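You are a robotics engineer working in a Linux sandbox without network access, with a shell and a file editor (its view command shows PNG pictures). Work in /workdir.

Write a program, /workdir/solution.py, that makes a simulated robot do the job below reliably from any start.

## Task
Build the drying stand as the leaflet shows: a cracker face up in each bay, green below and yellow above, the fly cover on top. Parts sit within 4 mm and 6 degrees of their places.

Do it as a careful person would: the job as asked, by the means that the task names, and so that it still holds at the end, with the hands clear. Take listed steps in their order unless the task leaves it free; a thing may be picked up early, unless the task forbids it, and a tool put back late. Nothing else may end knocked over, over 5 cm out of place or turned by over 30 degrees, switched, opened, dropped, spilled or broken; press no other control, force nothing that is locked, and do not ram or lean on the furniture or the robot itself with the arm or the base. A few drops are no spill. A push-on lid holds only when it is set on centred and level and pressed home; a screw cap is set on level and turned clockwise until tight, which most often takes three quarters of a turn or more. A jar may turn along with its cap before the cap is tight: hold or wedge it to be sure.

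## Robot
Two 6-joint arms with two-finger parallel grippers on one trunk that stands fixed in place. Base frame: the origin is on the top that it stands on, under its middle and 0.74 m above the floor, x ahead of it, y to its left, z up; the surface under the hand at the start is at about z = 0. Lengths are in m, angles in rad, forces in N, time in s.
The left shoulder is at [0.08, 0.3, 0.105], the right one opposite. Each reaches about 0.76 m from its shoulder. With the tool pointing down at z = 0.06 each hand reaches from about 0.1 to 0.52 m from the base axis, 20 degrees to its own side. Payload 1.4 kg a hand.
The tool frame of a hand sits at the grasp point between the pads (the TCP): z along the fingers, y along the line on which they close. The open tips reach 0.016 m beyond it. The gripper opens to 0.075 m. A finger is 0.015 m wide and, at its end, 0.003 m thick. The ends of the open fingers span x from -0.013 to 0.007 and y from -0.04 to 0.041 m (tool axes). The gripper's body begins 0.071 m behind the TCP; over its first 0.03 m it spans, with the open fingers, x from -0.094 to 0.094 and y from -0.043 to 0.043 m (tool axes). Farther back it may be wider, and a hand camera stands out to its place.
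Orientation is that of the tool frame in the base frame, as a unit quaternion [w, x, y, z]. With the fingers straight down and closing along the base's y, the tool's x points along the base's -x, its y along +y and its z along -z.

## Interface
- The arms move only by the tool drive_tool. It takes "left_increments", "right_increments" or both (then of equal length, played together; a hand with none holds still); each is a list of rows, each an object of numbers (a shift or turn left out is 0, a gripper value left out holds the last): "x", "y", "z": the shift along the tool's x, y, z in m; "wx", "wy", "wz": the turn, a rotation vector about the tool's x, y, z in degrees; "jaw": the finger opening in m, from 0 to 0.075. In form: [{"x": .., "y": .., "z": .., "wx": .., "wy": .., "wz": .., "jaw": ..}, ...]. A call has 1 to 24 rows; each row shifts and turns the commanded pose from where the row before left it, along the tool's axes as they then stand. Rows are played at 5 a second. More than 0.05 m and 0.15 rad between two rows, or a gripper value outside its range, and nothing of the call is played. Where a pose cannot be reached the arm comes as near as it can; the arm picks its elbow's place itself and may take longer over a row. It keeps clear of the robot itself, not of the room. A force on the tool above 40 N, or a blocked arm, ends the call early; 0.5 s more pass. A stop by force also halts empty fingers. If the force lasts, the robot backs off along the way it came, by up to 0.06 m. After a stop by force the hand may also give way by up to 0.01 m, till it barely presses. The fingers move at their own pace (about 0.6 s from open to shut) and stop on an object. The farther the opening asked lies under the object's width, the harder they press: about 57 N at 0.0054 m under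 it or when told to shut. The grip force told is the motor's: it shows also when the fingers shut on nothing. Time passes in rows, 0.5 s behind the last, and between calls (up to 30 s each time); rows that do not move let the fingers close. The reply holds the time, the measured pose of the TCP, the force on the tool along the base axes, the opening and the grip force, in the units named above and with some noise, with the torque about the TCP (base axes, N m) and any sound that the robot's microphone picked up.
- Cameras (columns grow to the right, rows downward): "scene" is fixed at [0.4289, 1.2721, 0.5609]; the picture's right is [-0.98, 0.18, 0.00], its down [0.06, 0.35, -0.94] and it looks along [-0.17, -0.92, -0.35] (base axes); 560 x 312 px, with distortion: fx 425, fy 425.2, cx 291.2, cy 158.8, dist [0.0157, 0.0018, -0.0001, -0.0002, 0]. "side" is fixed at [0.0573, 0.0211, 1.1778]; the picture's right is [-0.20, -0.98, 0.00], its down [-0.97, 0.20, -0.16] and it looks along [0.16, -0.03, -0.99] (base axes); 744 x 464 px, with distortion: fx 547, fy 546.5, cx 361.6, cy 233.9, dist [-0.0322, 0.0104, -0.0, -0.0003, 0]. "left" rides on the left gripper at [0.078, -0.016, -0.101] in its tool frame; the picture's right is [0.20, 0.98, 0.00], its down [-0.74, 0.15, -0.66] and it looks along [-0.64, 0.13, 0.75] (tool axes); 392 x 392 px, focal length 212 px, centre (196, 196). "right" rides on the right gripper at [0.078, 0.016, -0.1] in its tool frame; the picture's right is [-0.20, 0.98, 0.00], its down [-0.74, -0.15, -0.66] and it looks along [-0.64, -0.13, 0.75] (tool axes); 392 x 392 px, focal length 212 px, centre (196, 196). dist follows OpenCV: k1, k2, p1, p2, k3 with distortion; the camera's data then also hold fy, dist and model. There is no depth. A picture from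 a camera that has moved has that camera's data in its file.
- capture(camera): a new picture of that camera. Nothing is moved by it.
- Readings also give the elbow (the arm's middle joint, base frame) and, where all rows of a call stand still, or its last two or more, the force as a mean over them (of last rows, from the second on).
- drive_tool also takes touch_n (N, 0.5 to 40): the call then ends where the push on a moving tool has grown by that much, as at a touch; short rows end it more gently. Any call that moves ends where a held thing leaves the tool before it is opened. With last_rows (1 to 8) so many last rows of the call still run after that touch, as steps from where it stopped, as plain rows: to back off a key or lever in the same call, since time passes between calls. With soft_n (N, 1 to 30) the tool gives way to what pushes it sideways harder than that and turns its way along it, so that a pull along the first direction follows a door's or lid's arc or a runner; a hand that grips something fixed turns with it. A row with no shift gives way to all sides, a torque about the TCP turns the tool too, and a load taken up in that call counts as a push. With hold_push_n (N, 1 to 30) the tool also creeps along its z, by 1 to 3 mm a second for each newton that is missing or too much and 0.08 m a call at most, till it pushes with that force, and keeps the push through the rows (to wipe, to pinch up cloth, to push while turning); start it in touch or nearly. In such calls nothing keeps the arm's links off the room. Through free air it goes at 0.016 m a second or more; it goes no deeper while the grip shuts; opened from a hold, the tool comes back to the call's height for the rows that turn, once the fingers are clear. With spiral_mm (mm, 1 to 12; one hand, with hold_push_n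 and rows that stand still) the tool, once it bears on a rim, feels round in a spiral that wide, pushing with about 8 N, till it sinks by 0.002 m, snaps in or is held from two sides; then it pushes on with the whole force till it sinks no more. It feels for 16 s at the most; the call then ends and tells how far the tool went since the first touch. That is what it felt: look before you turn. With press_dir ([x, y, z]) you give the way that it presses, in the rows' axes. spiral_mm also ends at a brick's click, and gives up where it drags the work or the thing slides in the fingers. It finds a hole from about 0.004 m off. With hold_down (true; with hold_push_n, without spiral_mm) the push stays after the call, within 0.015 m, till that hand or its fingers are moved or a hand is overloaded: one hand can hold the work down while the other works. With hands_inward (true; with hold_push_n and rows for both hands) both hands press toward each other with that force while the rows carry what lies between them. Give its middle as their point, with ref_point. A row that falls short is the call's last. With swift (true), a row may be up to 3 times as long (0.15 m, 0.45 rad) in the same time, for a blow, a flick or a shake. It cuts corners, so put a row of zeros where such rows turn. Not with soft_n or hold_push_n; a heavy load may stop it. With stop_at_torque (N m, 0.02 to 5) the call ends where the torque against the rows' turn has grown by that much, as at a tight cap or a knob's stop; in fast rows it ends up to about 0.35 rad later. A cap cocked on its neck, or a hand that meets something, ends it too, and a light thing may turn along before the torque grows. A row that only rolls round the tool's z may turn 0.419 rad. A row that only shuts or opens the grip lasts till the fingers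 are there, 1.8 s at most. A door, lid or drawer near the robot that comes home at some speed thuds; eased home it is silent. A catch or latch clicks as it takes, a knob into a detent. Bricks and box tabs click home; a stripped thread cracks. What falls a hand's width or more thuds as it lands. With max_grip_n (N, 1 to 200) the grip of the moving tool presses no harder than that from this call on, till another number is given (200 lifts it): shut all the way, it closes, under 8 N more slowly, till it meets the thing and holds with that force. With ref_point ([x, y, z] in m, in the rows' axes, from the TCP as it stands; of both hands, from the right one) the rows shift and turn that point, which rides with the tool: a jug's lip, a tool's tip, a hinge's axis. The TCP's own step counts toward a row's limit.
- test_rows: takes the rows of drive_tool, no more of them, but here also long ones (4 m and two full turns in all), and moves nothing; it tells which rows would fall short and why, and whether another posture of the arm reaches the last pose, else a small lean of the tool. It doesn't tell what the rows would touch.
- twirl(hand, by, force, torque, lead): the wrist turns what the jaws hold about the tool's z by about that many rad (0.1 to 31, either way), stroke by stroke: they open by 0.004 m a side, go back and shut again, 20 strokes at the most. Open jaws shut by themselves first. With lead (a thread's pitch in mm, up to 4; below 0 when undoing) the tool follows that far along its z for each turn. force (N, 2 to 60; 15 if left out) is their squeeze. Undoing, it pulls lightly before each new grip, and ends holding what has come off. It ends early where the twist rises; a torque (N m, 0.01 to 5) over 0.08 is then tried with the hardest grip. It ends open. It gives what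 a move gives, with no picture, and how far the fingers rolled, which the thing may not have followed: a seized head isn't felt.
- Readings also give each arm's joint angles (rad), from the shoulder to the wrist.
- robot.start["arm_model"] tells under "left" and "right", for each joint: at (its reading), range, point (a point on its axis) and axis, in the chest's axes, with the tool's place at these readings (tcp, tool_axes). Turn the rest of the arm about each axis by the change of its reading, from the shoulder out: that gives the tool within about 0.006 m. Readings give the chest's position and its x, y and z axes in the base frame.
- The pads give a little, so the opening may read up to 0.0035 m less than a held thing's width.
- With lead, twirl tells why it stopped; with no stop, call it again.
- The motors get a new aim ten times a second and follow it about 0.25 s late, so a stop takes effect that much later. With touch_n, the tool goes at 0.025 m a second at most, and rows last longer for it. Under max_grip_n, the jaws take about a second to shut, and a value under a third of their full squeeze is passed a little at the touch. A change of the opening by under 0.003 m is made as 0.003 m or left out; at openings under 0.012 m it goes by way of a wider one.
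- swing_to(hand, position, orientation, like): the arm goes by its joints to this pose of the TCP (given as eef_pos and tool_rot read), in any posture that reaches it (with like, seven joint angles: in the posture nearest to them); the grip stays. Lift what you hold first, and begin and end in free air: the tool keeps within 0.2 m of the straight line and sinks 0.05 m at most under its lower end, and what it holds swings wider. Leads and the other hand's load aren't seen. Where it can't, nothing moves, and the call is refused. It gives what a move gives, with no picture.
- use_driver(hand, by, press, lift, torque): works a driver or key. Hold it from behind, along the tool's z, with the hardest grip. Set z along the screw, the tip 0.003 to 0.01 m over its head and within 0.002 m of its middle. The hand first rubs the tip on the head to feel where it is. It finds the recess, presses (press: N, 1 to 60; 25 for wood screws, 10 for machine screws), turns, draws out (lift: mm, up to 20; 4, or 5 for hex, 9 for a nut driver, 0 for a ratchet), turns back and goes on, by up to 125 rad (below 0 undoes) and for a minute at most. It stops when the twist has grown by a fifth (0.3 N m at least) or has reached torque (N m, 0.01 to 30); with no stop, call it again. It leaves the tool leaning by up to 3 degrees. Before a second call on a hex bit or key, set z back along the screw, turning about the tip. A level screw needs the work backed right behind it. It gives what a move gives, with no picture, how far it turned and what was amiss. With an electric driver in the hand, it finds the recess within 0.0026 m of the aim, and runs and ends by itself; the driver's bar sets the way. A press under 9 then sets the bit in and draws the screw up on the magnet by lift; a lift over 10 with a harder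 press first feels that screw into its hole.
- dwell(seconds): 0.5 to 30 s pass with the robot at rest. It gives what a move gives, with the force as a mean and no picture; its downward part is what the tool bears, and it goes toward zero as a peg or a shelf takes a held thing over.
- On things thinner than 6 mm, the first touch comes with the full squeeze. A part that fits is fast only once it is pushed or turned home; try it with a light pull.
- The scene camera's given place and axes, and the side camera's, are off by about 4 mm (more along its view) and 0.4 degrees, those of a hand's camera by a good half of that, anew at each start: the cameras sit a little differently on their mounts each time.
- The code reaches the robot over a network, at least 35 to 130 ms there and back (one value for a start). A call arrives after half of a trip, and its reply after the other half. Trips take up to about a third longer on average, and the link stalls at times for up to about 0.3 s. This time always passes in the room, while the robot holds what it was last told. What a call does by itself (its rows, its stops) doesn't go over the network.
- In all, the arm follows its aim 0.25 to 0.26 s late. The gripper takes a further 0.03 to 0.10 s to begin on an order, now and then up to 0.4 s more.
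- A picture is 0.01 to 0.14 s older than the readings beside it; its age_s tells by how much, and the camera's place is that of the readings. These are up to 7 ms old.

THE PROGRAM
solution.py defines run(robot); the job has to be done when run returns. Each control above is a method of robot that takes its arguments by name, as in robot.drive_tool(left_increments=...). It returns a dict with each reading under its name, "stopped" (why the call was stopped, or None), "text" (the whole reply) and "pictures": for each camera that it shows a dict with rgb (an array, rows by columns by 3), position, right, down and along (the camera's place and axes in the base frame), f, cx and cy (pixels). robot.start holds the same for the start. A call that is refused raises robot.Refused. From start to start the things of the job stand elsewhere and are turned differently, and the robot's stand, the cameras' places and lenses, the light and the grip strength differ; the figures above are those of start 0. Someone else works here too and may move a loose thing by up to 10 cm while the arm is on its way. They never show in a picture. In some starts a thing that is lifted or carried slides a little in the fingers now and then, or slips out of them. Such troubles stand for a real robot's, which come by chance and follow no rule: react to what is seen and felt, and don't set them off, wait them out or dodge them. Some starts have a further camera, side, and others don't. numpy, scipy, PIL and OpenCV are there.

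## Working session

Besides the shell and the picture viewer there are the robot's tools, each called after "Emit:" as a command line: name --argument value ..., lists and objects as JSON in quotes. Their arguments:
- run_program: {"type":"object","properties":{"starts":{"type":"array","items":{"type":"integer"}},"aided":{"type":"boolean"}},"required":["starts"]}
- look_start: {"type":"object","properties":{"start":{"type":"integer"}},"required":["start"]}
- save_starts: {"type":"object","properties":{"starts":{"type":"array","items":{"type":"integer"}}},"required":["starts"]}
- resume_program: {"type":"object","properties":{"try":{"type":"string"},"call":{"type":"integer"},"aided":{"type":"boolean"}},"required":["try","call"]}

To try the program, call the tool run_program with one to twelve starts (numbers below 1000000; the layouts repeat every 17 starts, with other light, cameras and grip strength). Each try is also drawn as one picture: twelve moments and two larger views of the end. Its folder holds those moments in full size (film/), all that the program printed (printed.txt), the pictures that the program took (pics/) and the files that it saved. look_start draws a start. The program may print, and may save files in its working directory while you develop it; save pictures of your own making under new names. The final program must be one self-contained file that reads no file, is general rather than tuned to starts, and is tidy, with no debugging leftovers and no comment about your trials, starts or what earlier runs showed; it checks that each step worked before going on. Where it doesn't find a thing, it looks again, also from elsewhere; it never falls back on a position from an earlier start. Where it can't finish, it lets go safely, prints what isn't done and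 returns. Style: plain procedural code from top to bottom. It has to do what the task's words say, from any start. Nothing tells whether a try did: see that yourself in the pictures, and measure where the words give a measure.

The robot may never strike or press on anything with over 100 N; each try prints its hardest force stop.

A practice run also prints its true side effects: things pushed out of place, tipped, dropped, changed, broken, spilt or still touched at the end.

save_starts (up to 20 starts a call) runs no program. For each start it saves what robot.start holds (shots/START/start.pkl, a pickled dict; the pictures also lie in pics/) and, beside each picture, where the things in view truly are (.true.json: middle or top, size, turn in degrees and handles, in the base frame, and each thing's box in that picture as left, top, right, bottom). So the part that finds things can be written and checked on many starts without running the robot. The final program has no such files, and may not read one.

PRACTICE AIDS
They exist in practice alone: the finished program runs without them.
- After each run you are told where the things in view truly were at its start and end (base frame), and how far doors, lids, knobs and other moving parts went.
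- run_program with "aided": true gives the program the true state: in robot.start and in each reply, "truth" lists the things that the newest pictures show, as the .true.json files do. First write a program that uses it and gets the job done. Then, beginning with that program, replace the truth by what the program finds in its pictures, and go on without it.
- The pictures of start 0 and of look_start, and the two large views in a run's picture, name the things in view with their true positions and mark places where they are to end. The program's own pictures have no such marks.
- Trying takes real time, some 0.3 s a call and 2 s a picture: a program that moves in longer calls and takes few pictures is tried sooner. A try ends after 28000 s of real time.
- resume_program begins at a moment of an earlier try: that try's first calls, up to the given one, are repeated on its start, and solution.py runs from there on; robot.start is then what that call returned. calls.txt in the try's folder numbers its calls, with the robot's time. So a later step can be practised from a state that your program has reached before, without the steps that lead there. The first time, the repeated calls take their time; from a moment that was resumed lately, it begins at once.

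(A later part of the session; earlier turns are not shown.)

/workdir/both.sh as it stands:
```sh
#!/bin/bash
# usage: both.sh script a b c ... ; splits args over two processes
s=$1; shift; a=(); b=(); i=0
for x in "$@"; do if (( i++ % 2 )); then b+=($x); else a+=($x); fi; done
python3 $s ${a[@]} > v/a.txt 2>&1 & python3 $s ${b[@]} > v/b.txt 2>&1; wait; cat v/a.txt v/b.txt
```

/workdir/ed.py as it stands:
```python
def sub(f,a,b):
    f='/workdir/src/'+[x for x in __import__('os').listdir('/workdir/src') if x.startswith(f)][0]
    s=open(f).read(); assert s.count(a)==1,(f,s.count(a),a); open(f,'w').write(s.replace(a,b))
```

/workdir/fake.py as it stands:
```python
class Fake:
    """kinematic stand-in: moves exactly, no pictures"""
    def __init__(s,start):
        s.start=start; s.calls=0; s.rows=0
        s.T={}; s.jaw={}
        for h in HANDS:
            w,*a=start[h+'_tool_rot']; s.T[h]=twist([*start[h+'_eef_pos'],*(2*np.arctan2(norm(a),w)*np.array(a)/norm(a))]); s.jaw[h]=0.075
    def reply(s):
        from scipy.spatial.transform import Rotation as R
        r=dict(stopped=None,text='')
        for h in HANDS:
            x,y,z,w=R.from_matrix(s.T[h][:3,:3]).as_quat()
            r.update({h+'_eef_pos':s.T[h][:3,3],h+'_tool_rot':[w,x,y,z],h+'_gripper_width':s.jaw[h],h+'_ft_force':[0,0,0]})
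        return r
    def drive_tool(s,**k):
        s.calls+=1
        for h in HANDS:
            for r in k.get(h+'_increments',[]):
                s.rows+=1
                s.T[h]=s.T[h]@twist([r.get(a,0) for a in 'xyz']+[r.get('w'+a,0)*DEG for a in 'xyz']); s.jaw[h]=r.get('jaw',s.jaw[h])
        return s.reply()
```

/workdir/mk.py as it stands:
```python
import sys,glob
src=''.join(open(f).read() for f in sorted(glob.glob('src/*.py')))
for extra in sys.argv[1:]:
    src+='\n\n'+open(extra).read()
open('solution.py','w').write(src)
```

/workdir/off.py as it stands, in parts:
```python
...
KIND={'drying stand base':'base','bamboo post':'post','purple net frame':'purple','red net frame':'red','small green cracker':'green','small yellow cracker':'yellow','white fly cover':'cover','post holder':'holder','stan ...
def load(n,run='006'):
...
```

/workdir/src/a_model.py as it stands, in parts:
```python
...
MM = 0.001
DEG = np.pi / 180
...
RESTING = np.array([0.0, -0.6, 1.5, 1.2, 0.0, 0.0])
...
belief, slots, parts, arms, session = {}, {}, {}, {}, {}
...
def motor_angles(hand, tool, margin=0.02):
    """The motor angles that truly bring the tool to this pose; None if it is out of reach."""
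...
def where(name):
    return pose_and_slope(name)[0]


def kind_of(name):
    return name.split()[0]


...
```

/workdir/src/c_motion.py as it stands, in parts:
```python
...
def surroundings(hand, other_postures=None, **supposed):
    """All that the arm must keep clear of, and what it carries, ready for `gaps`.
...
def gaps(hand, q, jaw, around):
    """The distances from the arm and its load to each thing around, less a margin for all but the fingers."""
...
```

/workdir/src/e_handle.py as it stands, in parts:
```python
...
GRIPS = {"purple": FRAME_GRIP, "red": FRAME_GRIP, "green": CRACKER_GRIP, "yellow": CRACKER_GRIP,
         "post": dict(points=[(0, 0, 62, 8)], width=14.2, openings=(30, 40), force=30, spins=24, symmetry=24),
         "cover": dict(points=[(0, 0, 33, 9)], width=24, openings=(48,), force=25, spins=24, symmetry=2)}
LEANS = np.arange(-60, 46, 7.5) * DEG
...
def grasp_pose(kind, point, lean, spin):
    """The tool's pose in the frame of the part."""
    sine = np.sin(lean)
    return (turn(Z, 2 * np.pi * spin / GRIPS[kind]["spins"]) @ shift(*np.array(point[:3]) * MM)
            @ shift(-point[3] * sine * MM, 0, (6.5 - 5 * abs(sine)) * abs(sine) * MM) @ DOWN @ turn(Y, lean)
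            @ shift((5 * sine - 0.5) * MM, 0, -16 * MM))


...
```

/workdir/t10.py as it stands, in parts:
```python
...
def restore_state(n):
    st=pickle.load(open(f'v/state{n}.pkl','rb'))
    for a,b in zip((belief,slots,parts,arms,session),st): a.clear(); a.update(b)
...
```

```bash
cd /workdir && cat > t30.py <<'E'
exec(open('t10.py').read().split("if __name__")[0])
restore_state(23); name='green 2'
import pickle
sl={}
for run in ['runs/009_start23','runs/009_start32','runs/009_start22','runs/009_start37','runs/008_start19']:
  sl={}
  for f in sorted(_g.glob(run+'/s*.pkl')):
    for t in pickle.load(open(f,'rb'))[4]:
        if t['name'] not in KIND: sl[t['name'],tuple(t['centre'])]=t.get('size')
  print(run,sl)
a=np.linspace(0,2*np.pi,60)
pts=np.array([(x+0.008+0.025*np.cos(b),0.293+0.005+0.025*np.sin(b),z) for x in (0.411,0.493) for b in a for z in np.arange(0.002,0.127,0.004)])
session['clutter']=cKDTree(pts)
pose=where(name); grip=GRIPS[kind_of(name)]; hand='left'
around=surroundings(hand,[RESTING],**{name:pose})
for lean in LEANS:
    row=''
    for spin in range(24):
        grasp=grasp_pose(kind_of(name),grip['points'][0],lean,spin); q=motor_angles(hand,pose@grasp,0.08)
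        row+='   .' if q is None else '%4.0f'%(max(gaps(hand,q,j*MM,around)[-1] for j in (62,68,75))*1e3+12)
    print('%3.0f'%(lean/DEG),row)
E
python3 t30.py | cut -c1-900
```

```text
runs/009_start23 {('green cracker sleeve', (0.411, 0.375, 0.063)): [0.05, 0.05, 0.126], ('green cracker sleeve', (0.493, 0.375, 0.063)): [0.05, 0.05, 0.126], ('pink cracker sleeve', (0.411, 0.293, 0.063)): [0.05, 0.05, 0.126], ('blue tin top', (0.283, 0.334, 0.026)): [0.144, 0.144, 0.051], ('blue shop tin', (0.316, 0.51, 0.058)): [0.142, 0.142, 0.115], ('pink cracker sleeve', (0.493, 0.293, 0.063)): [0.05, 0.05, 0.126]}
runs/009_start32 {('green cracker sleeve', (0.411, 0.375, 0.063)): [0.05, 0.05, 0.126], ('green cracker sleeve', (0.493, 0.375, 0.063)): [0.05, 0.05, 0.126], ('pink cracker sleeve', (0.411, 0.293, 0.063)): [0.05, 0.05, 0.126], ('blue tin top', (0.283, 0.334, 0.026)): [0.144, 0.144, 0.051], ('blue shop tin', (0.316, 0.51, 0.058)): [0.142, 0.142, 0.115]}
runs/009_start22 {('green cracker sleeve', (0.411, 0.375, 0.063)): [0.05, 0.05, 0.126], ('green cracker sleeve', (0.493, 0.375, 0.063)): [0.05, 0.05, 0.126], ('pink cracker sleeve', (0.411, 0.293, 0.063)): [0.05, 0.05, 0.126], ('blue tin top', (0.283, 0.334, 0.026)): [0.144, 0.144, 0.051], ('blue shop tin', (0.316, 0.51, 0.058)): [0.142, 0.142, 0.115], ('pink cracker sleeve', (0.493, 0.293, 0.063)): [0.05, 0.05, 0.126]}
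runs/009_start37 {('green cracker sleeve', (0.411, 0.375, 0.063)): [0.05, 0.05, 0.126], ('green cracker sleeve', (0.493, 0.375, 0.063)): [0.05, 0.05, 0.126], ('pink cracker sleeve', (0.411, 0.293, 0.063)): [0.05, 0.05, 0.126], ('blue tin top', (0.283, 0.334, 0.026)): [0.144, 0.144, 0.051], ('blue shop tin', (0.316, 0.51, 0.058)): [0.142, 0.142, 0.115], ('pink cracker sleeve', (0.493, 0.293, 0.063)): [0.05, 0.05, 0.126], ('pink cracker sleeve', (0.493, 0.294, 0.063)): [0.05, 0.05, 0.126], ('pink cracker sleeve', (0.496, 0.298, 0.063)): [0.05, 0.05, 0.126], ('pink cracker sleeve', (0.507, 0.306, 0.063)): [0.05, 0.05, 0.126], ('pink cracker sleeve', (0.508, 0.306, 0.063)): [0.05, 0.05, 0.126]}
runs/008_start19 {('green cracker sleeve', (0.361, 0.325, 0.063)): [0.05, 0.05, 0.126], ('green cracker sleeve', (0.443, 0.325, 0.063)): [0.05, 0.05, 0.126], ('pink cracker sleeve', (0.361, 0.243, 0.063)): [0.05, 0.05, 0.126], ('blue shop tin', (0.266, 0.46, 0.058)): [0.142, 0.142, 0.115], ('clear pane', (0.238, 0.635, 0.074)): [0.104, 0.003, 0.124], ('blue tin top', (0.233, 0.284, 0.026)): [0.144, 0.144, 0.051], ('pink cracker sleeve', (0.443, 0.243, 0.063)): [0.05, 0.05, 0.126]}
-60    .   .   .   .   .   .   .   .   .   .   .   .   . -36 -31 -34 -22 -22 -21 -13  -6   6  19  31
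-52    .   .   .   .   .   .   .   .   .   .   .   . -26 -33 -29 -32 -27 -22 -22 -21 -12  -6   5  16
-45    .   .   .   .   .   .   .   .   .   .   .   . -29 -32 -26 -28 -33 -22 -23 -21 -19 -13  -8   2
-38   -6   .   .   .   .   .   .   .   .   .   .   . -26 -34 -32 -31 -27 -22 -22 -19 -19 -21 -17 -11
-30  -19   .   .   .   .   .   .   .   .   .   . -21 -23 -21 -20 -19 -23 -21 -20 -17 -17 -20 -22 -22
-22  -20   .   .   .   .   .   .   .   .   .   . -19 -14 -18 -14 -12 -14 -22 -20 -20 -18 -19 -22 -22
-15  -21 -22   .   .   .   .   .   .   .   .   .  -9 -13 -12 -12 -10 -12 -19 -23 -21 -20 -24 -22 -22
 -7  -21 -23   .   .   .   .   .   .   .   . -17   1 -13 -19 -21 -10 -11 -16 -21 -19 -20 -20 -22 -23
  0  -27 -37   .   .   .   .   .   .   .   . -19  -6 -18 -13 -19 -17 -10 -16 -23 -23 -32 -35 -35 -26
  7  -29 -31   .   .   .   .   .   .   .   . -19 -16 -18  -9 -18 -18  -9 -14 -23 -27 -34 -23 -30 -30
 15  -25 -33   .   .   .   .   .   .   . -14 -13 -18 -17 -11 -12   .   .   .   .   .   . -26 -32 -29
 22  -22 -37   .   .   .   .   .   .   .  -2  -8  -8  -7  -5   .   .   .   .   .   .   .   . -33 -26
 30  -23 -30   .   .   .   .   .   .   .   0  -0   2   5   .   .   .   .   .   .   .   .   .   . -22
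 38  -22 -25   .   .   .   .   .   .   .   5   9  15  20   .   .   .   .   .   .   .   .   .   . -23
 45  -22 -23   .   .   .   .   .   .   .  14  22  29   .   .   .   .   .   .   .   .   .   .   .   .
```

```bash
cd /workdir && python3 - <<'E'
from ed import sub
sub('c',"- radii[:, 0] - 12 * MM","- radii[:, 0] - 7 * MM")
E
time ./both.sh t10.py 0 18 19 37 21 22 23 24 25 26 27 28 29 30 31 32 33 2>&1 | grep -v "^ post.*post True" | sed 's/ j[0-9]* h[0-9]*//g' | tr '\n' ' ' | sed 's/== /\n== /g; s/\[[a-z]* True [0-9]*s\]//g' | cut -c1-700
```

```text
== 0  purple r l-22 c1.8 > c1.4;   green 2 l l-30 c0.8 > c2.1; green 0 l l-7 c0.9 > c2.1; green 1 l l7 c1.2 > c2.3;   red r l-22 c1.1 > c0.8;   yellow 2 l l-22 c0.6 > c1.9; yellow 0 l l-22 c0.8 > c1.9; yellow 1 l l-15 c1.4 > c2.0;   cover l l-22 c0.7 > c0.7;  306 2227 
== 19  purple r l-7 c1.1 > c0.8;   green 1 r l-7 c1.4 > c2.1; green 0 l l-30 c0.9 > c1.8; green 2 r l-52 c1.9 > c2.3;   red r l-15 c1.1 > c0.9;   yellow 1 r l-15 c0.8 > c2.0; yellow 0 r l-15 c0.8 > c1.9; yellow 2 r l-15 c1.3 > c2.0;   cover r l-30 c0.7 > c0.6;  303 2162 
== 21  purple r l-15 c1.1 > c0.9;   green 1 l l-38 c1.0 > c2.1; green 0 l l-22 c1.4 > c1.9; green 2 l l-7 c0.9 > c2.1;   red r l-15 c1.1 > c0.8;   yellow 0 r l-15 c0.8 > c2.0; yellow 2 l l-30 c1.3 > c1.8; yellow 1 l l-30 c1.5 > c1.9;   cover r l-30 c0.7 > c0.6;  308 2216 
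== 23  purple r l-7 c1.1 > c0.8;   green 0 r l0 c0.9 > c2.1; green 1 l l-38 c1.3 > c1.8; green 2 l l-52 c2.1 > c3.5;   red r l-15 c1.1 > c0.8;   yellow 0 r l-15 c0.8 > c2.0; yellow 2 r l-30 c1.5 > c1.8; yellow 1 l l-30 c1.5 > c1.9;   cover r l-38 c0.8 > c0.6;  311 2196 
== 25  purple r l-15 c1.1 RELAY [ 0.29 -0.18] > c1.0; purple l l0 c2.4 > c0.9;   green 0 l l-30 c0.9 > c2.1; green 2 l l-30 c1.5 > c1.8; green 1 l l15 c0.8 > c2.4;   red r l-22 c1.1 > c0.8;   yellow 1 l l-22 c0.6 > c1.9; yellow 0 r l-30 c0.9 > c1.8; yellow 2 l l-15 c1.4 > c2.0;   cover l l-22 c0.7 > c0.6;  332 2425 
== 27  purple l l-7 c1.3 > c0.8;   green 1 l l-30 c0.9 > c2.1; green 0 l l-15 c0.9 > c1.9; green 2 l l-7 c1.5 > c2.1;   red r l-38 c1.3 > c0.8;   yellow 2 l l-22 c0.6 > c1.9; yellow 1 l l-15 c0.8 > c1.9; yellow 0 l l30 c1.9 > c4.6;   cover l l30 c0.9 > c0.8;  308 2258 
== 29  purple r l-15 c1.1 RELAY [ 0.434 -0.311] > c1.0; purple r l-15 c1.2 > c0.8;   green 0 l l-30 c0.9 > c2.1; green 2 l l-22 c1.4 > c1.9; green 1 l l-7 c1.4 > c2.1;   red r l-22 c1.1 > c0.8;   yellow 1 r l-15 c0.8 > c2.0; yellow 0 r l-38 c1.1 > c1.8; yellow 2 l l-22 c1.4 > c1.9;   cover l l-30 c0.8 > c0.6;  314 2173 
== 31  purple r l-15 c1.1 > c0.8;   green 0 r l-7 c0.8 > c2.1; green 1 l l-15 c0.8 > c1.9; green 2 l l-7 c1.6 > c2.1;   red r l-22 c1.1 > c0.8;   yellow 0 r l-15 c0.8 > c2.0; yellow 2 l l-22 c1.4 > c1.9; yellow 1 l l-30 c1.7 > c1.9;   cover r l-30 c0.8 > c0.6;  301 2046 
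== 33  purple r l-15 c1.1 RELAY [ 0.225 -0.146] > c1.1; purple l l-15 c1.2 > c0.8;   green 0 l l-30 c0.9 > c2.1; green 2 l l-30 c1.5 > c1.8; green 1 l l-7 c1.5 > c2.1;   red r l-22 c1.1 > c0.8;   yellow 0 r l-15 c0.8 > c2.0; yellow 2 l l-22 c1.4 > c1.9; yellow 1 l l-15 c1.4 > c2.0;   cover l l-30 c0.7 > c0.6;  316 2189 
== 18  purple r l-15 c1.1 > c0.9;   green 0 r l-7 c0.8 > c2.1; green 1 l l-22 c0.8 > c1.9; green 2 l l-7 c0.6 > c2.1;   red r l-15 c1.1 > c0.8;   yellow 0 l l-30 c0.7 > c1.8; yellow 1 l l-22 c1.5 > c1.9; yellow 2 l l-15 c1.4 > c2.0;   cover r l-22 c0.7 > c0.6;  303 2065 
== 37  purple r l-15 c1.1 > c0.9;   green 0 r l-38 c1.0 > c2.2; green 1 l l-30 c1.5 > c1.8; green 2 l l-52 c1.4 > c3.4;   red r l-15 c1.1 > c0.8;   yellow 0 r l-22 c0.9 > c1.9; yellow 1 r l-7 c1.2 > c2.2; yellow 2 l l-22 c1.4 > c2.0;   cover r l-22 c0.6 > c0.6;  308 2113 
== 22  purple r l-15 c1.1 > c0.9;   green 0 r l-7 c0.8 > c2.1; green 1 l l-30 c1.5 > c1.8; green 2 l l-60 c1.9 > c3.2;   red r l-15 c1.1 > c0.8;   yellow 1 r l-15 c0.7 > c2.0; yellow 0 r l-15 c0.8 > c1.9; yellow 2 r l-22 c1.4 > c1.9;   cover r l-22 c0.7 > c0.7;  306 2103 
== 24  purple r l-7 c1.1 RELAY [ 0.175 -0.136] > c1.1; purple l l-15 c1.1 > c0.8;   green 0 l l-30 c0.9 > c2.1; green 1 l l-7 c0.8 > c2.1; green 2 l l-7 c1.4 > c2.1;   red r l-22 c1.1 > c0.7;   yellow 2 l l-22 c0.5 > c1.9; yellow 0 r l-22 c0.8 > c1.9; yellow 1 l l-15 c1.4 > c2.0;   cover l l-22 c0.6 > c0.6;  318 2201 
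== 26  purple r l-15 c1.1 > c0.9;   green 0 l l-30 c0.9 > c2.1; green 1 l l-22 c1.4 > c1.9; green 2 l l-15 c1.4 > c2.1;   red r l-15 c1.1 > c0.8;   yellow 2 l l-30 c0.5 > c1.8; yellow 0 r l-30 c0.9 > c1.8; yellow 1 l l-30 c1.6 > c1.9;   cover r l-22 c0.7 > c0.6;  310 2104 
== 28  purple r l-15 c1.1 RELAY [ 0.163 -0.154] > c1.1; purple l l-15 c1.6 > c0.8;   green 1 l l-30 c0.9 > c2.1; green 2 l l-38 c1.7 > c1.8; green 0 l l0 c2.4 > c2.1;   red r l-22 c1.1 > c0.8;   yellow 2 l l-30 c1.2 > c1.8; yellow 1 l l-38 c1.7 > c1.8; yellow 0 l l15 c1.2 > c2.9;   cover l l-30 c0.7 > c0.6;  333 2393 
== 30  purple l l-15 c1.2 > c0.8;   green 0 l l7 c0.8 > c2.6; green 1 l l-15 c1.4 > c1.9; green 2 l l-7 c1.5 > c2.1;   red r l-22 c1.1 > c0.8;   yellow 1 l l-22 c0.8 > c1.9; yellow 0 l l-22 c1.0 > c1.9; yellow 2 l l-15 c1.0 > c2.0;   cover l l-22 c0.6 > c0.6;  298 2056 
== 32  purple r l-7 c1.1 > c0.8;   green 0 r l-38 c1.0 > c2.2; green 1 l l-30 c1.5 > c1.8; green 2 r l-60 c2.2 > c2.6;   red r l-15 c1.1 > c0.8;   yellow 0 r l-15 c0.8 > c2.0; yellow 1 l l-38 c1.0 > c1.8; yellow 2 r l-22 c1.4 > c1.9;   cover r l-30 c0.7 > c0.7;  308 2177 
real	5m35.516s
user	10m26.861s
sys	0m9.573s
```

```bash
cd /workdir && python3 mk.py dbg.py && python3 -c "import solution" && rm -rf src_bak3 && cp -r src src_bak3
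```

```text
(no output)
```

Emit:
run_program --starts '[23,25,28,30,32,37,34,35,36,39,41,44]' --aided true

```text
start 23: the program ran to its end; ended at 1142 s after 779 calls; force stops 0; side effects: none; picture: runs/012_start23/film.png
truly, at the start (base frame, m): drying stand base middle [0.334, -0.139, 0.014], turned -90.0 degrees; bamboo post middle [0.221, -0.113, 0.069], turned -110.0 degrees; bamboo post middle [0.202, -0.165, 0.069], turned -110.0 degrees; bamboo post middle [0.184, -0.217, 0.069], turned -110.0 degrees; bamboo post middle [0.165, -0.269, 0.069], turned -110.0 degrees; purple net frame middle [0.36, -0.395, 0.008], turned 0.0 degrees; small green cracker middle [0.299, 0.197, 0.013], turned -21.0 degrees; small green cracker middle [0.054, 0.119, 0.006], turned -19.0 degrees; small green cracker middle [0.453, 0.205, 0.013], turned -137.0 degrees; red net frame middle [0.476, -0.572, 0.008], turned -162.0 degrees; small yellow cracker middle [0.165, 0.002, 0.006], turned 23.0 degrees; small yellow cracker middle [0.362, 0.071, 0.014], turned 13.0 degrees; small yellow cracker middle [0.447, 0.076, 0.014], turned 83.0 degrees; white fly cover middle [0.469, -0.172, 0.026], turned 85.0 degrees; pink cracker sleeve middle [0.411, 0.293, 0.063], turned -90.0 degrees; green cracker sleeve middle [0.411, 0.375, 0.063], turned -90.0 degrees
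truly, at the end (base frame, m): drying stand base middle [0.334, -0.139, 0.014], turned -90.0 degrees; bamboo post middle [0.363, -0.27, 0.072], turned -135.0 degrees; bamboo post middle [0.362, -0.008, 0.072], turned -120.0 degrees; bamboo post middle [0.305, -0.27, 0.072], turned -179.0 degrees; bamboo post middle [0.304, -0.008, 0.072], turned -89.0 degrees; purple net frame middle [0.334, -0.139, 0.064], turned 90.0 degrees; small green cracker middle [0.335, -0.138, 0.066], turned -130.0 degrees; small green cracker middle [0.334, -0.215, 0.066], turned 72.0 degrees; small green cracker middle [0.333, -0.063, 0.066], turned 161.0 degrees; red net frame middle [0.334, -0.14, 0.12], turned -90.0 degrees; small yellow cracker middle [0.336, -0.216, 0.122], turned -52.0 degrees; small yellow cracker middle [0.334, -0.062, 0.122], turned 57.0 degrees; small yellow cracker middle [0.335, -0.14, 0.122], turned 18.0 degrees; white fly cover middle [0.333, -0.139, 0.154], turned 90.0 degrees; pink cracker sleeve middle [0.411, 0.293, 0.063], turned -90.0 degrees; blue tin top middle [0.283, 0.334, 0.026], turned -90.0 degrees
The drying stand is built.
real 1335 s, cpu 189 s, 292 looks

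start 25: the program ran to its end; ended at 351 s after 237 calls; force stops 0; side effects: none; picture: runs/012_start25/film.png
truly, at the start (base frame, m): drying stand base middle [0.337, 0.052, 0.014], turned -87.0 degrees; bamboo post middle [0.184, 0.094, 0.069], turned -80.0 degrees; bamboo post middle [0.193, 0.04, 0.069], turned -80.0 degrees; bamboo post middle [0.203, -0.014, 0.069], turned -80.0 degrees; bamboo post middle [0.212, -0.068, 0.069], turned -80.0 degrees; purple net frame middle [0.376, -0.168, 0.008], turned 0.0 degrees; small green cracker middle [0.234, 0.352, 0.011], turned 159.0 degrees; small green cracker middle [0.341, 0.393, 0.014], turned 30.0 degrees; small green cracker middle [0.612, 0.399, 0.006], turned 102.0 degrees; red net frame middle [0.313, -0.314, 0.008], turned 9.0 degrees; small yellow cracker middle [0.365, 0.286, 0.014], turned -160.0 degrees; small yellow cracker middle [0.078, 0.156, 0.006], turned 155.0 degrees; small yellow cracker middle [0.48, 0.258, 0.012], turned 171.0 degrees; white fly cover middle [0.476, 0.042, 0.026], turned -88.0 degrees; cracker board middle [0.371, 0.343, 0.004], turned -85.0 degrees; pink cracker sleeve middle [0.411, 0.493, 0.063], turned -90.0 degrees
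truly, at the end (base frame, m): drying stand base middle [0.337, 0.052, 0.014], turned -87.0 degrees; bamboo post middle [0.358, 0.185, 0.072], turned -42.0 degrees; bamboo post middle [0.316, -0.08, 0.072], turned -162.0 degrees; bamboo post middle [0.301, 0.181, 0.072], turned -42.0 degrees; bamboo post middle [0.373, -0.077, 0.072], turned -102.0 degrees; purple net frame middle [0.376, -0.168, 0.008], turned 0.0 degrees; small green cracker middle [0.234, 0.352, 0.011], turned 159.0 degrees; small green cracker middle [0.341, 0.393, 0.014], turned 30.0 degrees; small green cracker middle [0.612, 0.399, 0.006], turned 102.0 degrees; red net frame middle [0.313, -0.314, 0.008], turned 9.0 degrees; small yellow cracker middle [0.365, 0.286, 0.014], turned -160.0 degrees; small yellow cracker middle [0.078, 0.156, 0.006], turned 155.0 degrees; small yellow cracker middle [0.48, 0.258, 0.012], turned 171.0 degrees; white fly cover middle [0.476, 0.042, 0.026], turned -88.0 degrees; cracker board middle [0.371, 0.343, 0.004], turned -85.0 degrees; pink cracker sleeve middle [0.411, 0.493, 0.063], turned -90.0 degrees
Not done: the purple layer is not complete, and those above it are missing.
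real 434 s, cpu 54 s, 91 looks

start 28: the program ran to its end; ended at 1200 s after 857 calls; force stops 0; side effects: none; picture: runs/012_start28/film.png
truly, at the start (base frame, m): drying stand base middle [0.35, 0.04, 0.014], turned -90.0 degrees; bamboo post middle [0.184, 0.122, 0.069], turned -88.0 degrees; bamboo post middle [0.186, 0.067, 0.069], turned -88.0 degrees; bamboo post middle [0.188, 0.013, 0.069], turned -88.0 degrees; bamboo post middle [0.19, -0.042, 0.069], turned -88.0 degrees; purple net frame middle [0.362, -0.193, 0.008], turned 11.0 degrees; small green cracker middle [0.17, 0.365, 0.01], turned 167.0 degrees; small green cracker middle [0.277, 0.414, 0.014], turned -95.0 degrees; small green cracker middle [0.521, 0.326, 0.006], turned 107.0 degrees; red net frame middle [0.403, -0.382, 0.008], turned 158.0 degrees; small yellow cracker middle [0.188, 0.276, 0.011], turned 44.0 degrees; small yellow cracker middle [0.404, 0.421, 0.014], turned 95.0 degrees; small yellow cracker middle [0.425, 0.277, 0.014], turned -155.0 degrees; white fly cover middle [0.48, 0.053, 0.026], turned -92.0 degrees; cracker board middle [0.322, 0.339, 0.004], turned -79.0 degrees; pink cracker sleeve middle [0.411, 0.493, 0.063], turned -90.0 degrees
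truly, at the end (base frame, m): drying stand base middle [0.35, 0.04, 0.014], turned -90.0 degrees; bamboo post middle [0.38, 0.172, 0.072], turned -60.0 degrees; bamboo post middle [0.379, -0.091, 0.072], turned -135.0 degrees; bamboo post middle [0.322, 0.171, 0.072], turned 0.0 degrees; bamboo post middle [0.321, -0.09, 0.072], turned -105.0 degrees; purple net frame middle [0.35, 0.041, 0.064], turned 90.0 degrees; small green cracker middle [0.35, 0.119, 0.066], turned -8.0 degrees; small green cracker middle [0.351, 0.04, 0.066], turned 129.0 degrees; small green cracker middle [0.35, -0.038, 0.066], turned -28.0 degrees; red net frame middle [0.35, 0.04, 0.12], turned -90.0 degrees; small yellow cracker middle [0.351, 0.119, 0.122], turned 108.0 degrees; small yellow cracker middle [0.349, 0.041, 0.122], turned -40.0 degrees; small yellow cracker middle [0.351, -0.037, 0.122], turned -140.0 degrees; white fly cover middle [0.351, 0.041, 0.154], turned -90.0 degrees; cracker board middle [0.322, 0.339, 0.004], turned -79.0 degrees; pink cracker sleeve middle [0.411, 0.493, 0.063], turned -90.0 degrees
The drying stand is built.
real 1414 s, cpu 216 s, 317 looks

start 30: the program ran to its end; ended at 1117 s after 724 calls; force stops 0; side effects: none; picture: runs/012_start30/film.png
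truly, at the start (base frame, m): drying stand base middle [0.276, 0.126, 0.014], turned -89.0 degrees; bamboo post middle [0.164, 0.16, 0.069], turned -86.0 degrees; bamboo post middle [0.169, 0.105, 0.069], turned -86.0 degrees; bamboo post middle [0.173, 0.05, 0.069], turned -86.0 degrees; bamboo post middle [0.177, -0.004, 0.069], turned -86.0 degrees; purple net frame middle [0.296, -0.102, 0.008], turned -3.0 degrees; small green cracker middle [0.139, 0.415, 0.006], turned -31.0 degrees; small green cracker middle [0.32, 0.432, 0.014], turned -22.0 degrees; small green cracker middle [0.227, 0.433, 0.014], turned -14.0 degrees; red net frame middle [0.277, -0.298, 0.008], turned -162.0 degrees; small yellow cracker middle [0.447, 0.406, 0.013], turned 5.0 degrees; small yellow cracker middle [0.031, 0.142, 0.006], turned -17.0 degrees; small yellow cracker middle [0.41, 0.292, 0.012], turned -108.0 degrees; white fly cover middle [0.416, 0.092, 0.026], turned -92.0 degrees; cracker board middle [0.319, 0.389, 0.004], turned -92.0 degrees; pink cracker sleeve middle [0.361, 0.543, 0.063], turned -90.0 degrees
truly, at the end (base frame, m): drying stand base middle [0.276, 0.126, 0.014], turned -89.0 degrees; bamboo post middle [0.303, 0.258, 0.072], turned -44.0 degrees; bamboo post middle [0.245, 0.257, 0.072], turned -29.0 degrees; bamboo post middle [0.248, -0.005, 0.072], turned -179.0 degrees; bamboo post middle [0.306, -0.005, 0.072], turned -74.0 degrees; purple net frame middle [0.276, 0.126, 0.064], turned -89.0 degrees; small green cracker middle [0.278, 0.049, 0.066], turned 13.0 degrees; small green cracker middle [0.275, 0.204, 0.066], turned -111.0 degrees; small green cracker middle [0.277, 0.126, 0.066], turned -53.0 degrees; red net frame middle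 [0.276, 0.126, 0.12], turned -89.0 degrees; small yellow cracker middle [0.276, 0.126, 0.122], turned -67.0 degrees; small yellow cracker middle [0.276, 0.203, 0.122], turned 82.0 degrees; small yellow cracker middle [0.277, 0.048, 0.122], turned -76.0 degrees; white fly cover middle [0.276, 0.126, 0.154], turned -89.0 degrees; cracker board middle [0.319, 0.389, 0.004], turned -92.0 degrees; pink cracker sleeve middle [0.361, 0.543, 0.063], turned -90.0 degrees
The drying stand is built.
real 1284 s, cpu 176 s, 282 looks

start 32: the program ran to its end; ended at 1150 s after 785 calls; force stops 0; side effects: none; picture: runs/012_start32/film.png
truly, at the start (base frame, m): drying stand base middle [0.332, -0.152, 0.014], turned -90.0 degrees; bamboo post middle [0.229, -0.111, 0.069], turned -113.0 degrees; bamboo post middle [0.208, -0.161, 0.069], turned -113.0 degrees; bamboo post middle [0.187, -0.212, 0.069], turned -113.0 degrees; bamboo post middle [0.165, -0.263, 0.069], turned -112.0 degrees; purple net frame middle [0.322, -0.368, 0.008], turned -179.0 degrees; small green cracker middle [0.351, 0.159, 0.014], turned -96.0 degrees; small green cracker middle [0.064, 0.127, 0.006], turned -118.0 degrees; small green cracker middle [0.451, 0.216, 0.012], turned -93.0 degrees; red net frame middle [0.439, -0.588, 0.008], turned 45.0 degrees; small yellow cracker middle [0.271, 0.079, 0.014], turned -60.0 degrees; small yellow cracker middle [0.538, 0.125, 0.006], turned 62.0 degrees; small yellow cracker middle [0.082, -0.096, 0.006], turned 104.0 degrees; white fly cover middle [0.465, -0.134, 0.026], turned -94.0 degrees; pink cracker sleeve middle [0.411, 0.293, 0.063], turned -90.0 degrees; green cracker sleeve middle [0.411, 0.375, 0.063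], turned -90.0 degrees
truly, at the end (base frame, m): drying stand base middle [0.332, -0.152, 0.014], turned -90.0 degrees; bamboo post middle [0.361, -0.283, 0.072], turned -120.0 degrees; bamboo post middle [0.36, -0.021, 0.072], turned -90.0 degrees; bamboo post middle [0.302, -0.283, 0.072], turned -45.0 degrees; bamboo post middle [0.302, -0.021, 0.072], turned -105.0 degrees; purple net frame middle [0.331, -0.152, 0.064], turned -90.0 degrees; small green cracker middle [0.332, -0.151, 0.066], turned -96.0 degrees; small green cracker middle [0.332, -0.229, 0.066], turned 62.0 degrees; small green cracker middle [0.331, -0.075, 0.066], turned -123.0 degrees; red net frame middle [0.332, -0.151, 0.12], turned 90.0 degrees; small yellow cracker middle [0.332, -0.073, 0.122], turned -90.0 degrees; small yellow cracker middle [0.333, -0.151, 0.122], turned 47.0 degrees; small yellow cracker middle [0.333, -0.229, 0.122], turned 141.0 degrees; white fly cover middle [0.333, -0.151, 0.154], turned -90.0 degrees; pink cracker sleeve middle [0.411, 0.293, 0.063], turned -90.0 degrees; blue tin top middle [0.283, 0.334, 0.026], turned -90.0 degrees
The drying stand is built.
real 1338 s, cpu 176 s, 312 looks

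start 37: the program ran to its end; ended at 1240 s after 837 calls; force stops 0; side effects: none; picture: runs/012_start37/film.png
truly, at the start (base frame, m): drying stand base middle [0.333, -0.149, 0.014], turned -94.0 degrees; bamboo post middle [0.192, -0.081, 0.069], turned -82.0 degrees; bamboo post middle [0.2, -0.135, 0.069], turned -82.0 degrees; bamboo post middle [0.208, -0.19, 0.069], turned -82.0 degrees; bamboo post middle [0.215, -0.244, 0.069], turned -82.0 degrees; purple net frame middle [0.346, -0.369, 0.008], turned 1.0 degrees; small green cracker middle [0.082, 0.158, 0.006], turned -120.0 degrees; small green cracker middle [0.364, 0.2, 0.014], turned 163.0 degrees; small green cracker middle [0.518, 0.207, 0.012], turned -73.0 degrees; red net frame middle [0.396, -0.541, 0.008], turned 165.0 degrees; small yellow cracker middle [0.277, 0.057, 0.014], turned -104.0 degrees; small yellow cracker middle [0.11, -0.014, 0.006], turned -84.0 degrees; small yellow cracker middle [0.487, 0.053, 0.014], turned -107.0 degrees; white fly cover middle [0.478, -0.14, 0.026], turned -90.0 degrees; pink cracker sleeve middle [0.411, 0.293, 0.063], turned -90.0 degrees; green cracker sleeve middle [0.411, 0.375, 0.063], turned -90.0 degrees
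truly, at the end (base frame, m): drying stand base middle [0.333, -0.149, 0.014], turned -94.0 degrees; bamboo post middle [0.371, -0.021, 0.072], turned -49.0 degrees; bamboo post middle [0.314, -0.017, 0.072], turned -5.0 degrees; bamboo post middle [0.294, -0.278, 0.072], turned -125.0 degrees; bamboo post middle [0.352, -0.282, 0.072], turned -93.0 degrees; purple net frame middle [0.333, -0.15, 0.064], turned 86.0 degrees; small green cracker middle [0.328, -0.227, 0.066], turned -140.0 degrees; small green cracker middle [0.332, -0.149, 0.066], turned 52.0 degrees; small green cracker middle [0.339, -0.073, 0.066], turned -119.0 degrees; red net frame middle [0.333, -0.149, 0.12], turned -94.0 degrees; small yellow cracker middle [0.339, -0.071, 0.122], turned -93.0 degrees; small yellow cracker middle [0.327, -0.226, 0.122], turned 151.0 degrees; small yellow cracker middle [0.333, -0.149, 0.122], turned -111.0 degrees; white fly cover middle [0.333, -0.149, 0.154], turned -95.0 degrees; pink cracker sleeve middle [0.411, 0.293, 0.063], turned -90.0 degrees; blue tin top middle [0.283, 0.334, 0.026], turned -90.0 degrees
The drying stand is built.
real 1441 s, cpu 207 s, 313 looks

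start 34: the program ran to its end; ended at 1080 s after 765 calls; force stops 0; side effects: none; picture: runs/012_start34/film.png
truly, at the start (base frame, m): drying stand base middle [0.327, 0.075, 0.014], turned -88.0 degrees; bamboo post middle [0.229, 0.156, 0.069], turned -91.0 degrees; bamboo post middle [0.228, 0.101, 0.069], turned -91.0 degrees; bamboo post middle [0.227, 0.046, 0.069], turned -91.0 degrees; bamboo post middle [0.226, -0.009, 0.069], turned -91.0 degrees; purple net frame middle [0.363, -0.169, 0.008], turned -3.0 degrees; small green cracker middle [0.242, 0.401, 0.012], turned -59.0 degrees; small green cracker middle [0.148, 0.231, 0.006], turned 118.0 degrees; small green cracker middle [0.502, 0.386, 0.013], turned 159.0 degrees; red net frame middle [0.383, -0.375, 0.008], turned 146.0 degrees; small yellow cracker middle [0.27, 0.32, 0.014], turned 174.0 degrees; small yellow cracker middle [0.108, 0.08, 0.006], turned 12.0 degrees; small yellow cracker middle [0.483, 0.237, 0.012], turned 117.0 degrees; white fly cover middle [0.465, 0.049, 0.026], turned 90.0 degrees; cracker board middle [0.37, 0.343, 0.004], turned -96.0 degrees; pink cracker sleeve middle [0.411, 0.493, 0.063], turned -90.0 degrees
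truly, at the end (base frame, m): drying stand base middle [0.327, 0.075, 0.014], turned -88.0 degrees; bamboo post middle [0.351, 0.207, 0.072], turned -58.0 degrees; bamboo post middle [0.293, 0.205, 0.072], turned -73.0 degrees; bamboo post middle [0.303, -0.057, 0.072], turned -177.0 degrees; bamboo post middle [0.361, -0.056, 0.072], turned -118.0 degrees; purple net frame middle [0.327, 0.074, 0.064], turned 92.0 degrees; small green cracker middle [0.325, 0.152, 0.066], turned -97.0 degrees; small green cracker middle [0.326, 0.074, 0.066], turned 30.0 degrees; small green cracker middle [0.33, -0.003, 0.066], turned 61.0 degrees; red net frame middle [0.326, 0.074, 0.12], turned -88.0 degrees; small yellow cracker middle [0.324, 0.153, 0.122], turned -169.0 degrees; small yellow cracker middle [0.328, 0.075, 0.122], turned -1.0 degrees; small yellow cracker middle [0.33, -0.003, 0.122], turned 152.0 degrees; white fly cover middle [0.327, 0.074, 0.154], turned 92.0 degrees; cracker board middle [0.37, 0.343, 0.004], turned -96.0 degrees; pink cracker sleeve middle [0.411, 0.493, 0.063], turned -90.0 degrees
The drying stand is built.
real 1293 s, cpu 174 s, 278 looks

start 35: the program ran to its end; ended at 1147 s after 799 calls; force stops 0; side effects: none; picture: runs/012_start35/film.png
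truly, at the start (base frame, m): drying stand base middle [0.331, -0.044, 0.014], turned -91.0 degrees; bamboo post middle [0.193, 0.031, 0.069], turned -85.0 degrees; bamboo post middle [0.198, -0.024, 0.069], turned -85.0 degrees; bamboo post middle [0.203, -0.078, 0.069], turned -85.0 degrees; bamboo post middle [0.209, -0.133, 0.069], turned -85.0 degrees; purple net frame middle [0.375, -0.266, 0.008], turned 1.0 degrees; small green cracker middle [0.239, 0.282, 0.014], turned 105.0 degrees; small green cracker middle [0.119, 0.108, 0.006], turned 103.0 degrees; small green cracker middle [0.577, 0.282, 0.006], turned 35.0 degrees; red net frame middle [0.428, -0.48, 0.008], turned -136.0 degrees; small yellow cracker middle [0.348, 0.276, 0.014], turned -36.0 degrees; small yellow cracker middle [0.365, 0.184, 0.014], turned 14.0 degrees; small yellow cracker middle [0.457, 0.13, 0.011], turned -158.0 degrees; white fly cover middle [0.478, -0.04, 0.026], turned -90.0 degrees; pink cracker sleeve middle [0.411, 0.393, 0.063], turned -90.0 degrees; cracker board middle [0.362, 0.227, 0.004], turned -86.0 degrees
truly, at the end (base frame, m): drying stand base middle [0.331, -0.044, 0.014], turned -91.0 degrees; bamboo post middle [0.364, 0.087, 0.072], turned -46.0 degrees; bamboo post middle [0.305, 0.087, 0.072], turned -2.0 degrees; bamboo post middle [0.3, -0.174, 0.072], turned -107.0 degrees; bamboo post middle [0.358, -0.176, 0.072], turned -106.0 degrees; purple net frame middle [0.331, -0.044, 0.064], turned 89.0 degrees; small green cracker middle [0.333, 0.033, 0.066], turned 44.0 degrees; small green cracker middle [0.33, -0.121, 0.066], turned 57.0 degrees; small green cracker middle [0.332, -0.044, 0.066], turned -41.0 degrees; red net frame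 middle [0.331, -0.044, 0.12], turned -91.0 degrees; small yellow cracker middle [0.332, -0.044, 0.122], turned -112.0 degrees; small yellow cracker middle [0.335, 0.034, 0.122], turned 58.0 degrees; small yellow cracker middle [0.331, -0.122, 0.122], turned -118.0 degrees; white fly cover middle [0.332, -0.044, 0.154], turned -91.0 degrees; pink cracker sleeve middle [0.411, 0.393, 0.063], turned -90.0 degrees; blue tin top middle [0.283, 0.434, 0.026], turned -90.0 degrees
The drying stand is built.
real 1352 s, cpu 193 s, 298 looks

start 36: the program ran to its end; ended at 1026 s after 724 calls; force stops 0; side effects: none; picture: runs/012_start36/film.png
truly, at the start (base frame, m): drying stand base middle [0.286, -0.19, 0.014], turned -90.0 degrees; bamboo post middle [0.142, -0.094, 0.069], turned -92.0 degrees; bamboo post middle [0.14, -0.149, 0.069], turned -92.0 degrees; bamboo post middle [0.138, -0.204, 0.069], turned -92.0 degrees; bamboo post middle [0.137, -0.259, 0.069], turned -92.0 degrees; purple net frame middle [0.139, -0.462, 0.008], turned 16.0 degrees; small green cracker middle [0.241, 0.165, 0.012], turned 4.0 degrees; small green cracker middle [0.219, 0.049, 0.014], turned -4.0 degrees; small green cracker middle [0.502, 0.084, 0.006], turned 91.0 degrees; red net frame middle [0.34, -0.644, 0.008], turned 2.0 degrees; small yellow cracker middle [0.114, 0.01, 0.006], turned -155.0 degrees; small yellow cracker middle [0.077, 0.126, 0.006], turned -178.0 degrees; small yellow cracker middle [0.402, -0.023, 0.013], turned 114.0 degrees; white fly cover middle [0.431, -0.195, 0.026], turned -90.0 degrees; green cracker sleeve middle [0.361, 0.325, 0.063], turned -90.0 degrees; green cracker sleeve middle [0.443, 0.325, 0.063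], turned -90.0 degrees
truly, at the end (base frame, m): drying stand base middle [0.286, -0.19, 0.014], turned -90.0 degrees; bamboo post middle [0.315, -0.321, 0.072], turned -150.0 degrees; bamboo post middle [0.315, -0.059, 0.072], turned -60.0 degrees; bamboo post middle [0.257, -0.321, 0.072], turned 165.0 degrees; bamboo post middle [0.257, -0.059, 0.072], turned -90.0 degrees; purple net frame middle [0.285, -0.191, 0.064], turned 90.0 degrees; small green cracker middle [0.286, -0.112, 0.066], turned -37.0 degrees; small green cracker middle [0.286, -0.269, 0.066], turned -4.0 degrees; small green cracker middle [0.285, -0.19, 0.066], turned 91.0 degrees; red net frame middle [0.286, -0.189, 0.12], turned 90.0 degrees; small yellow cracker middle [0.287, -0.19, 0.122], turned -170.0 degrees; small yellow cracker middle [0.288, -0.267, 0.122], turned 122.0 degrees; small yellow cracker middle [0.285, -0.112, 0.122], turned 56.0 degrees; white fly cover middle [0.288, -0.19, 0.154], turned -90.0 degrees; green cracker sleeve middle [0.361, 0.325, 0.063], turned -90.0 degrees; pink cracker sleeve middle [0.361, 0.243, 0.063], turned -90.0 degrees
The drying stand is built.
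real 1281 s, cpu 189 s, 274 looks

start 39: the program ran to its end; ended at 1195 s after 815 calls; force stops 0; side effects: none; picture: runs/012_start39/film.png
truly, at the start (base frame, m): drying stand base middle [0.34, -0.156, 0.014], turned -91.0 degrees; bamboo post middle [0.243, -0.061, 0.069], turned -92.0 degrees; bamboo post middle [0.242, -0.116, 0.069], turned -92.0 degrees; bamboo post middle [0.24, -0.171, 0.069], turned -92.0 degrees; bamboo post middle [0.238, -0.226, 0.069], turned -92.0 degrees; purple net frame middle [0.308, -0.399, 0.008], turned 11.0 degrees; small green cracker middle [0.118, -0.093, 0.006], turned 43.0 degrees; small green cracker middle [0.371, 0.181, 0.014], turned -23.0 degrees; small green cracker middle [0.48, 0.217, 0.014], turned 115.0 degrees; red net frame middle [0.395, -0.553, 0.008], turned 2.0 degrees; small yellow cracker middle [0.121, 0.064, 0.006], turned 68.0 degrees; small yellow cracker middle [0.332, 0.091, 0.014], turned -129.0 degrees; small yellow cracker middle [0.466, 0.035, 0.011], turned -150.0 degrees; white fly cover middle [0.482, -0.161, 0.026], turned -88.0 degrees; pink cracker sleeve middle [0.411, 0.293, 0.063], turned -90.0 degrees; green cracker sleeve middle [0.411, 0.375, 0.063], turned -90.0 degrees
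truly, at the end (base frame, m): drying stand base middle [0.34, -0.156, 0.014], turned -91.0 degrees; bamboo post middle [0.372, -0.026, 0.072], turned -61.0 degrees; bamboo post middle [0.314, -0.025, 0.072], turned -76.0 degrees; bamboo post middle [0.308, -0.287, 0.072], turned 104.0 degrees; bamboo post middle [0.367, -0.288, 0.072], turned -121.0 degrees; purple net frame middle [0.34, -0.157, 0.064], turned 89.0 degrees; small green cracker middle [0.339, -0.233, 0.066], turned 118.0 degrees; small green cracker middle [0.341, -0.157, 0.066], turned -113.0 degrees; small green cracker middle [0.342, -0.079, 0.066], turned 56.0 degrees; red net frame middle [0.34, -0.156, 0.12], turned 89.0 degrees; small yellow cracker middle [0.342, -0.156, 0.122], turned -8.0 degrees; small yellow cracker middle [0.343, -0.078, 0.122], turned -100.0 degrees; small yellow cracker middle [0.339, -0.234, 0.122], turned 152.0 degrees; white fly cover middle [0.342, -0.157, 0.154], turned -92.0 degrees; pink cracker sleeve middle [0.411, 0.293, 0.063], turned -90.0 degrees; blue tin top middle [0.283, 0.334, 0.026], turned -90.0 degrees
The drying stand is built.
real 1376 s, cpu 187 s, 303 looks

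start 41: the program ran to its end; ended at 1040 s after 736 calls; force stops 0; side effects: none; picture: runs/012_start41/film.png
truly, at the start (base frame, m): drying stand base middle [0.325, 0.048, 0.014], turned -92.0 degrees; bamboo post middle [0.228, 0.143, 0.069], turned -90.0 degrees; bamboo post middle [0.228, 0.088, 0.069], turned -90.0 degrees; bamboo post middle [0.228, 0.033, 0.069], turned -90.0 degrees; bamboo post middle [0.228, -0.022, 0.069], turned -90.0 degrees; purple net frame middle [0.338, -0.176, 0.008], turned -5.0 degrees; small green cracker middle [0.548, 0.359, 0.006], turned -169.0 degrees; small green cracker middle [0.149, 0.208, 0.006], turned -151.0 degrees; small green cracker middle [0.453, 0.339, 0.014], turned 33.0 degrees; red net frame middle [0.342, -0.378, 0.008], turned -32.0 degrees; small yellow cracker middle [0.144, 0.084, 0.006], turned -35.0 degrees; small yellow cracker middle [0.371, 0.325, 0.014], turned -7.0 degrees; small yellow cracker middle [0.49, 0.239, 0.011], turned 87.0 degrees; white fly cover middle [0.481, 0.038, 0.026], turned -92.0 degrees; cracker board middle [0.368, 0.328, 0.004], turned -86.0 degrees; pink cracker sleeve middle [0.411, 0.493, 0.063], turned -90.0 degrees
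truly, at the end (base frame, m): drying stand base middle [0.325, 0.048, 0.014], turned -92.0 degrees; bamboo post middle [0.359, 0.177, 0.072], turned -62.0 degrees; bamboo post middle [0.291, -0.082, 0.072], turned -121.0 degrees; bamboo post middle [0.3, 0.18, 0.072], turned -17.0 degrees; bamboo post middle [0.349, -0.085, 0.072], turned -107.0 degrees; purple net frame middle [0.324, 0.047, 0.064], turned -92.0 degrees; small green cracker middle [0.325, 0.047, 0.066], turned 118.0 degrees; small green cracker middle [0.328, 0.125, 0.066], turned -119.0 degrees; red net frame middle [0.325, 0.048, 0.12], turned 88.0 degrees; small yellow cracker middle [0.326, 0.048, 0.122], turned 8.0 degrees; small yellow cracker middle [0.328, 0.125, 0.122], turned 8.0 degrees; small yellow cracker middle [0.323, -0.03, 0.122], turned 111.0 degrees; white fly cover middle [0.326, 0.047, 0.154], turned -92.0 degrees; cracker board middle [0.368, 0.328, 0.004], turned -86.0 degrees; pink cracker sleeve middle [0.411, 0.493, 0.063], turned -90.0 degrees; blue tin top middle [0.283, 0.534, 0.026], turned -90.0 degrees
The drying stand is built.
real 1255 s, cpu 177 s, 291 looks

start 44: the program ran to its end; ended at 1061 s after 719 calls; force stops 0; side effects: none; picture: runs/012_start44/film.png
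truly, at the start (base frame, m): drying stand base middle [0.347, 0.169, 0.014], turned -92.0 degrees; bamboo post middle [0.233, 0.223, 0.069], turned -90.0 degrees; bamboo post middle [0.233, 0.168, 0.069], turned -90.0 degrees; bamboo post middle [0.233, 0.113, 0.069], turned -90.0 degrees; bamboo post middle [0.233, 0.058, 0.069], turned -90.0 degrees; purple net frame middle [0.354, -0.083, 0.008], turned 2.0 degrees; small green cracker middle [0.142, 0.411, 0.006], turned -17.0 degrees; small green cracker middle [0.289, 0.485, 0.014], turned -76.0 degrees; small green cracker middle [0.573, 0.419, 0.006], turned -55.0 degrees; red net frame middle [0.342, -0.27, 0.008], turned -29.0 degrees; small yellow cracker middle [0.157, 0.26, 0.006], turned -11.0 degrees; small yellow cracker middle [0.148, 0.093, 0.006], turned -126.0 degrees; small yellow cracker middle [0.483, 0.353, 0.013], turned -154.0 degrees; white fly cover middle [0.473, 0.156, 0.026], turned -89.0 degrees; cracker board middle [0.356, 0.422, 0.004], turned -90.0 degrees; post holder middle [0.233, 0.141, 0.01], turned -90.0 degrees
truly, at the end (base frame, m): drying stand base middle [0.347, 0.169, 0.014], turned -92.0 degrees; bamboo post middle [0.381, 0.3, 0.072], turned -62.0 degrees; bamboo post middle [0.323, 0.301, 0.072], turned -48.0 degrees; bamboo post middle [0.312, 0.039, 0.072], turned -93.0 degrees; bamboo post middle [0.371, 0.037, 0.072], turned -93.0 degrees; purple net frame middle [0.346, 0.169, 0.064], turned -92.0 degrees; small green cracker middle [0.347, 0.169, 0.066], turned -60.0 degrees; small green cracker middle [0.349, 0.245, 0.066], turned -137.0 degrees; small green cracker middle [0.343, 0.092, 0.066], turned -117.0 degrees; red net frame middle [0.347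, 0.169, 0.12], turned 88.0 degrees; small yellow cracker middle [0.35, 0.247, 0.122], turned 32.0 degrees; small yellow cracker middle [0.348, 0.169, 0.122], turned -23.0 degrees; small yellow cracker middle [0.344, 0.091, 0.122], turned -172.0 degrees; white fly cover middle [0.346, 0.169, 0.154], turned -92.0 degrees; cracker board middle [0.356, 0.422, 0.004], turned -90.0 degrees; post holder middle [0.233, 0.141, 0.01], turned -90.0 degrees
The drying stand is built.
real 1234 s, cpu 174 s, 277 looks
```

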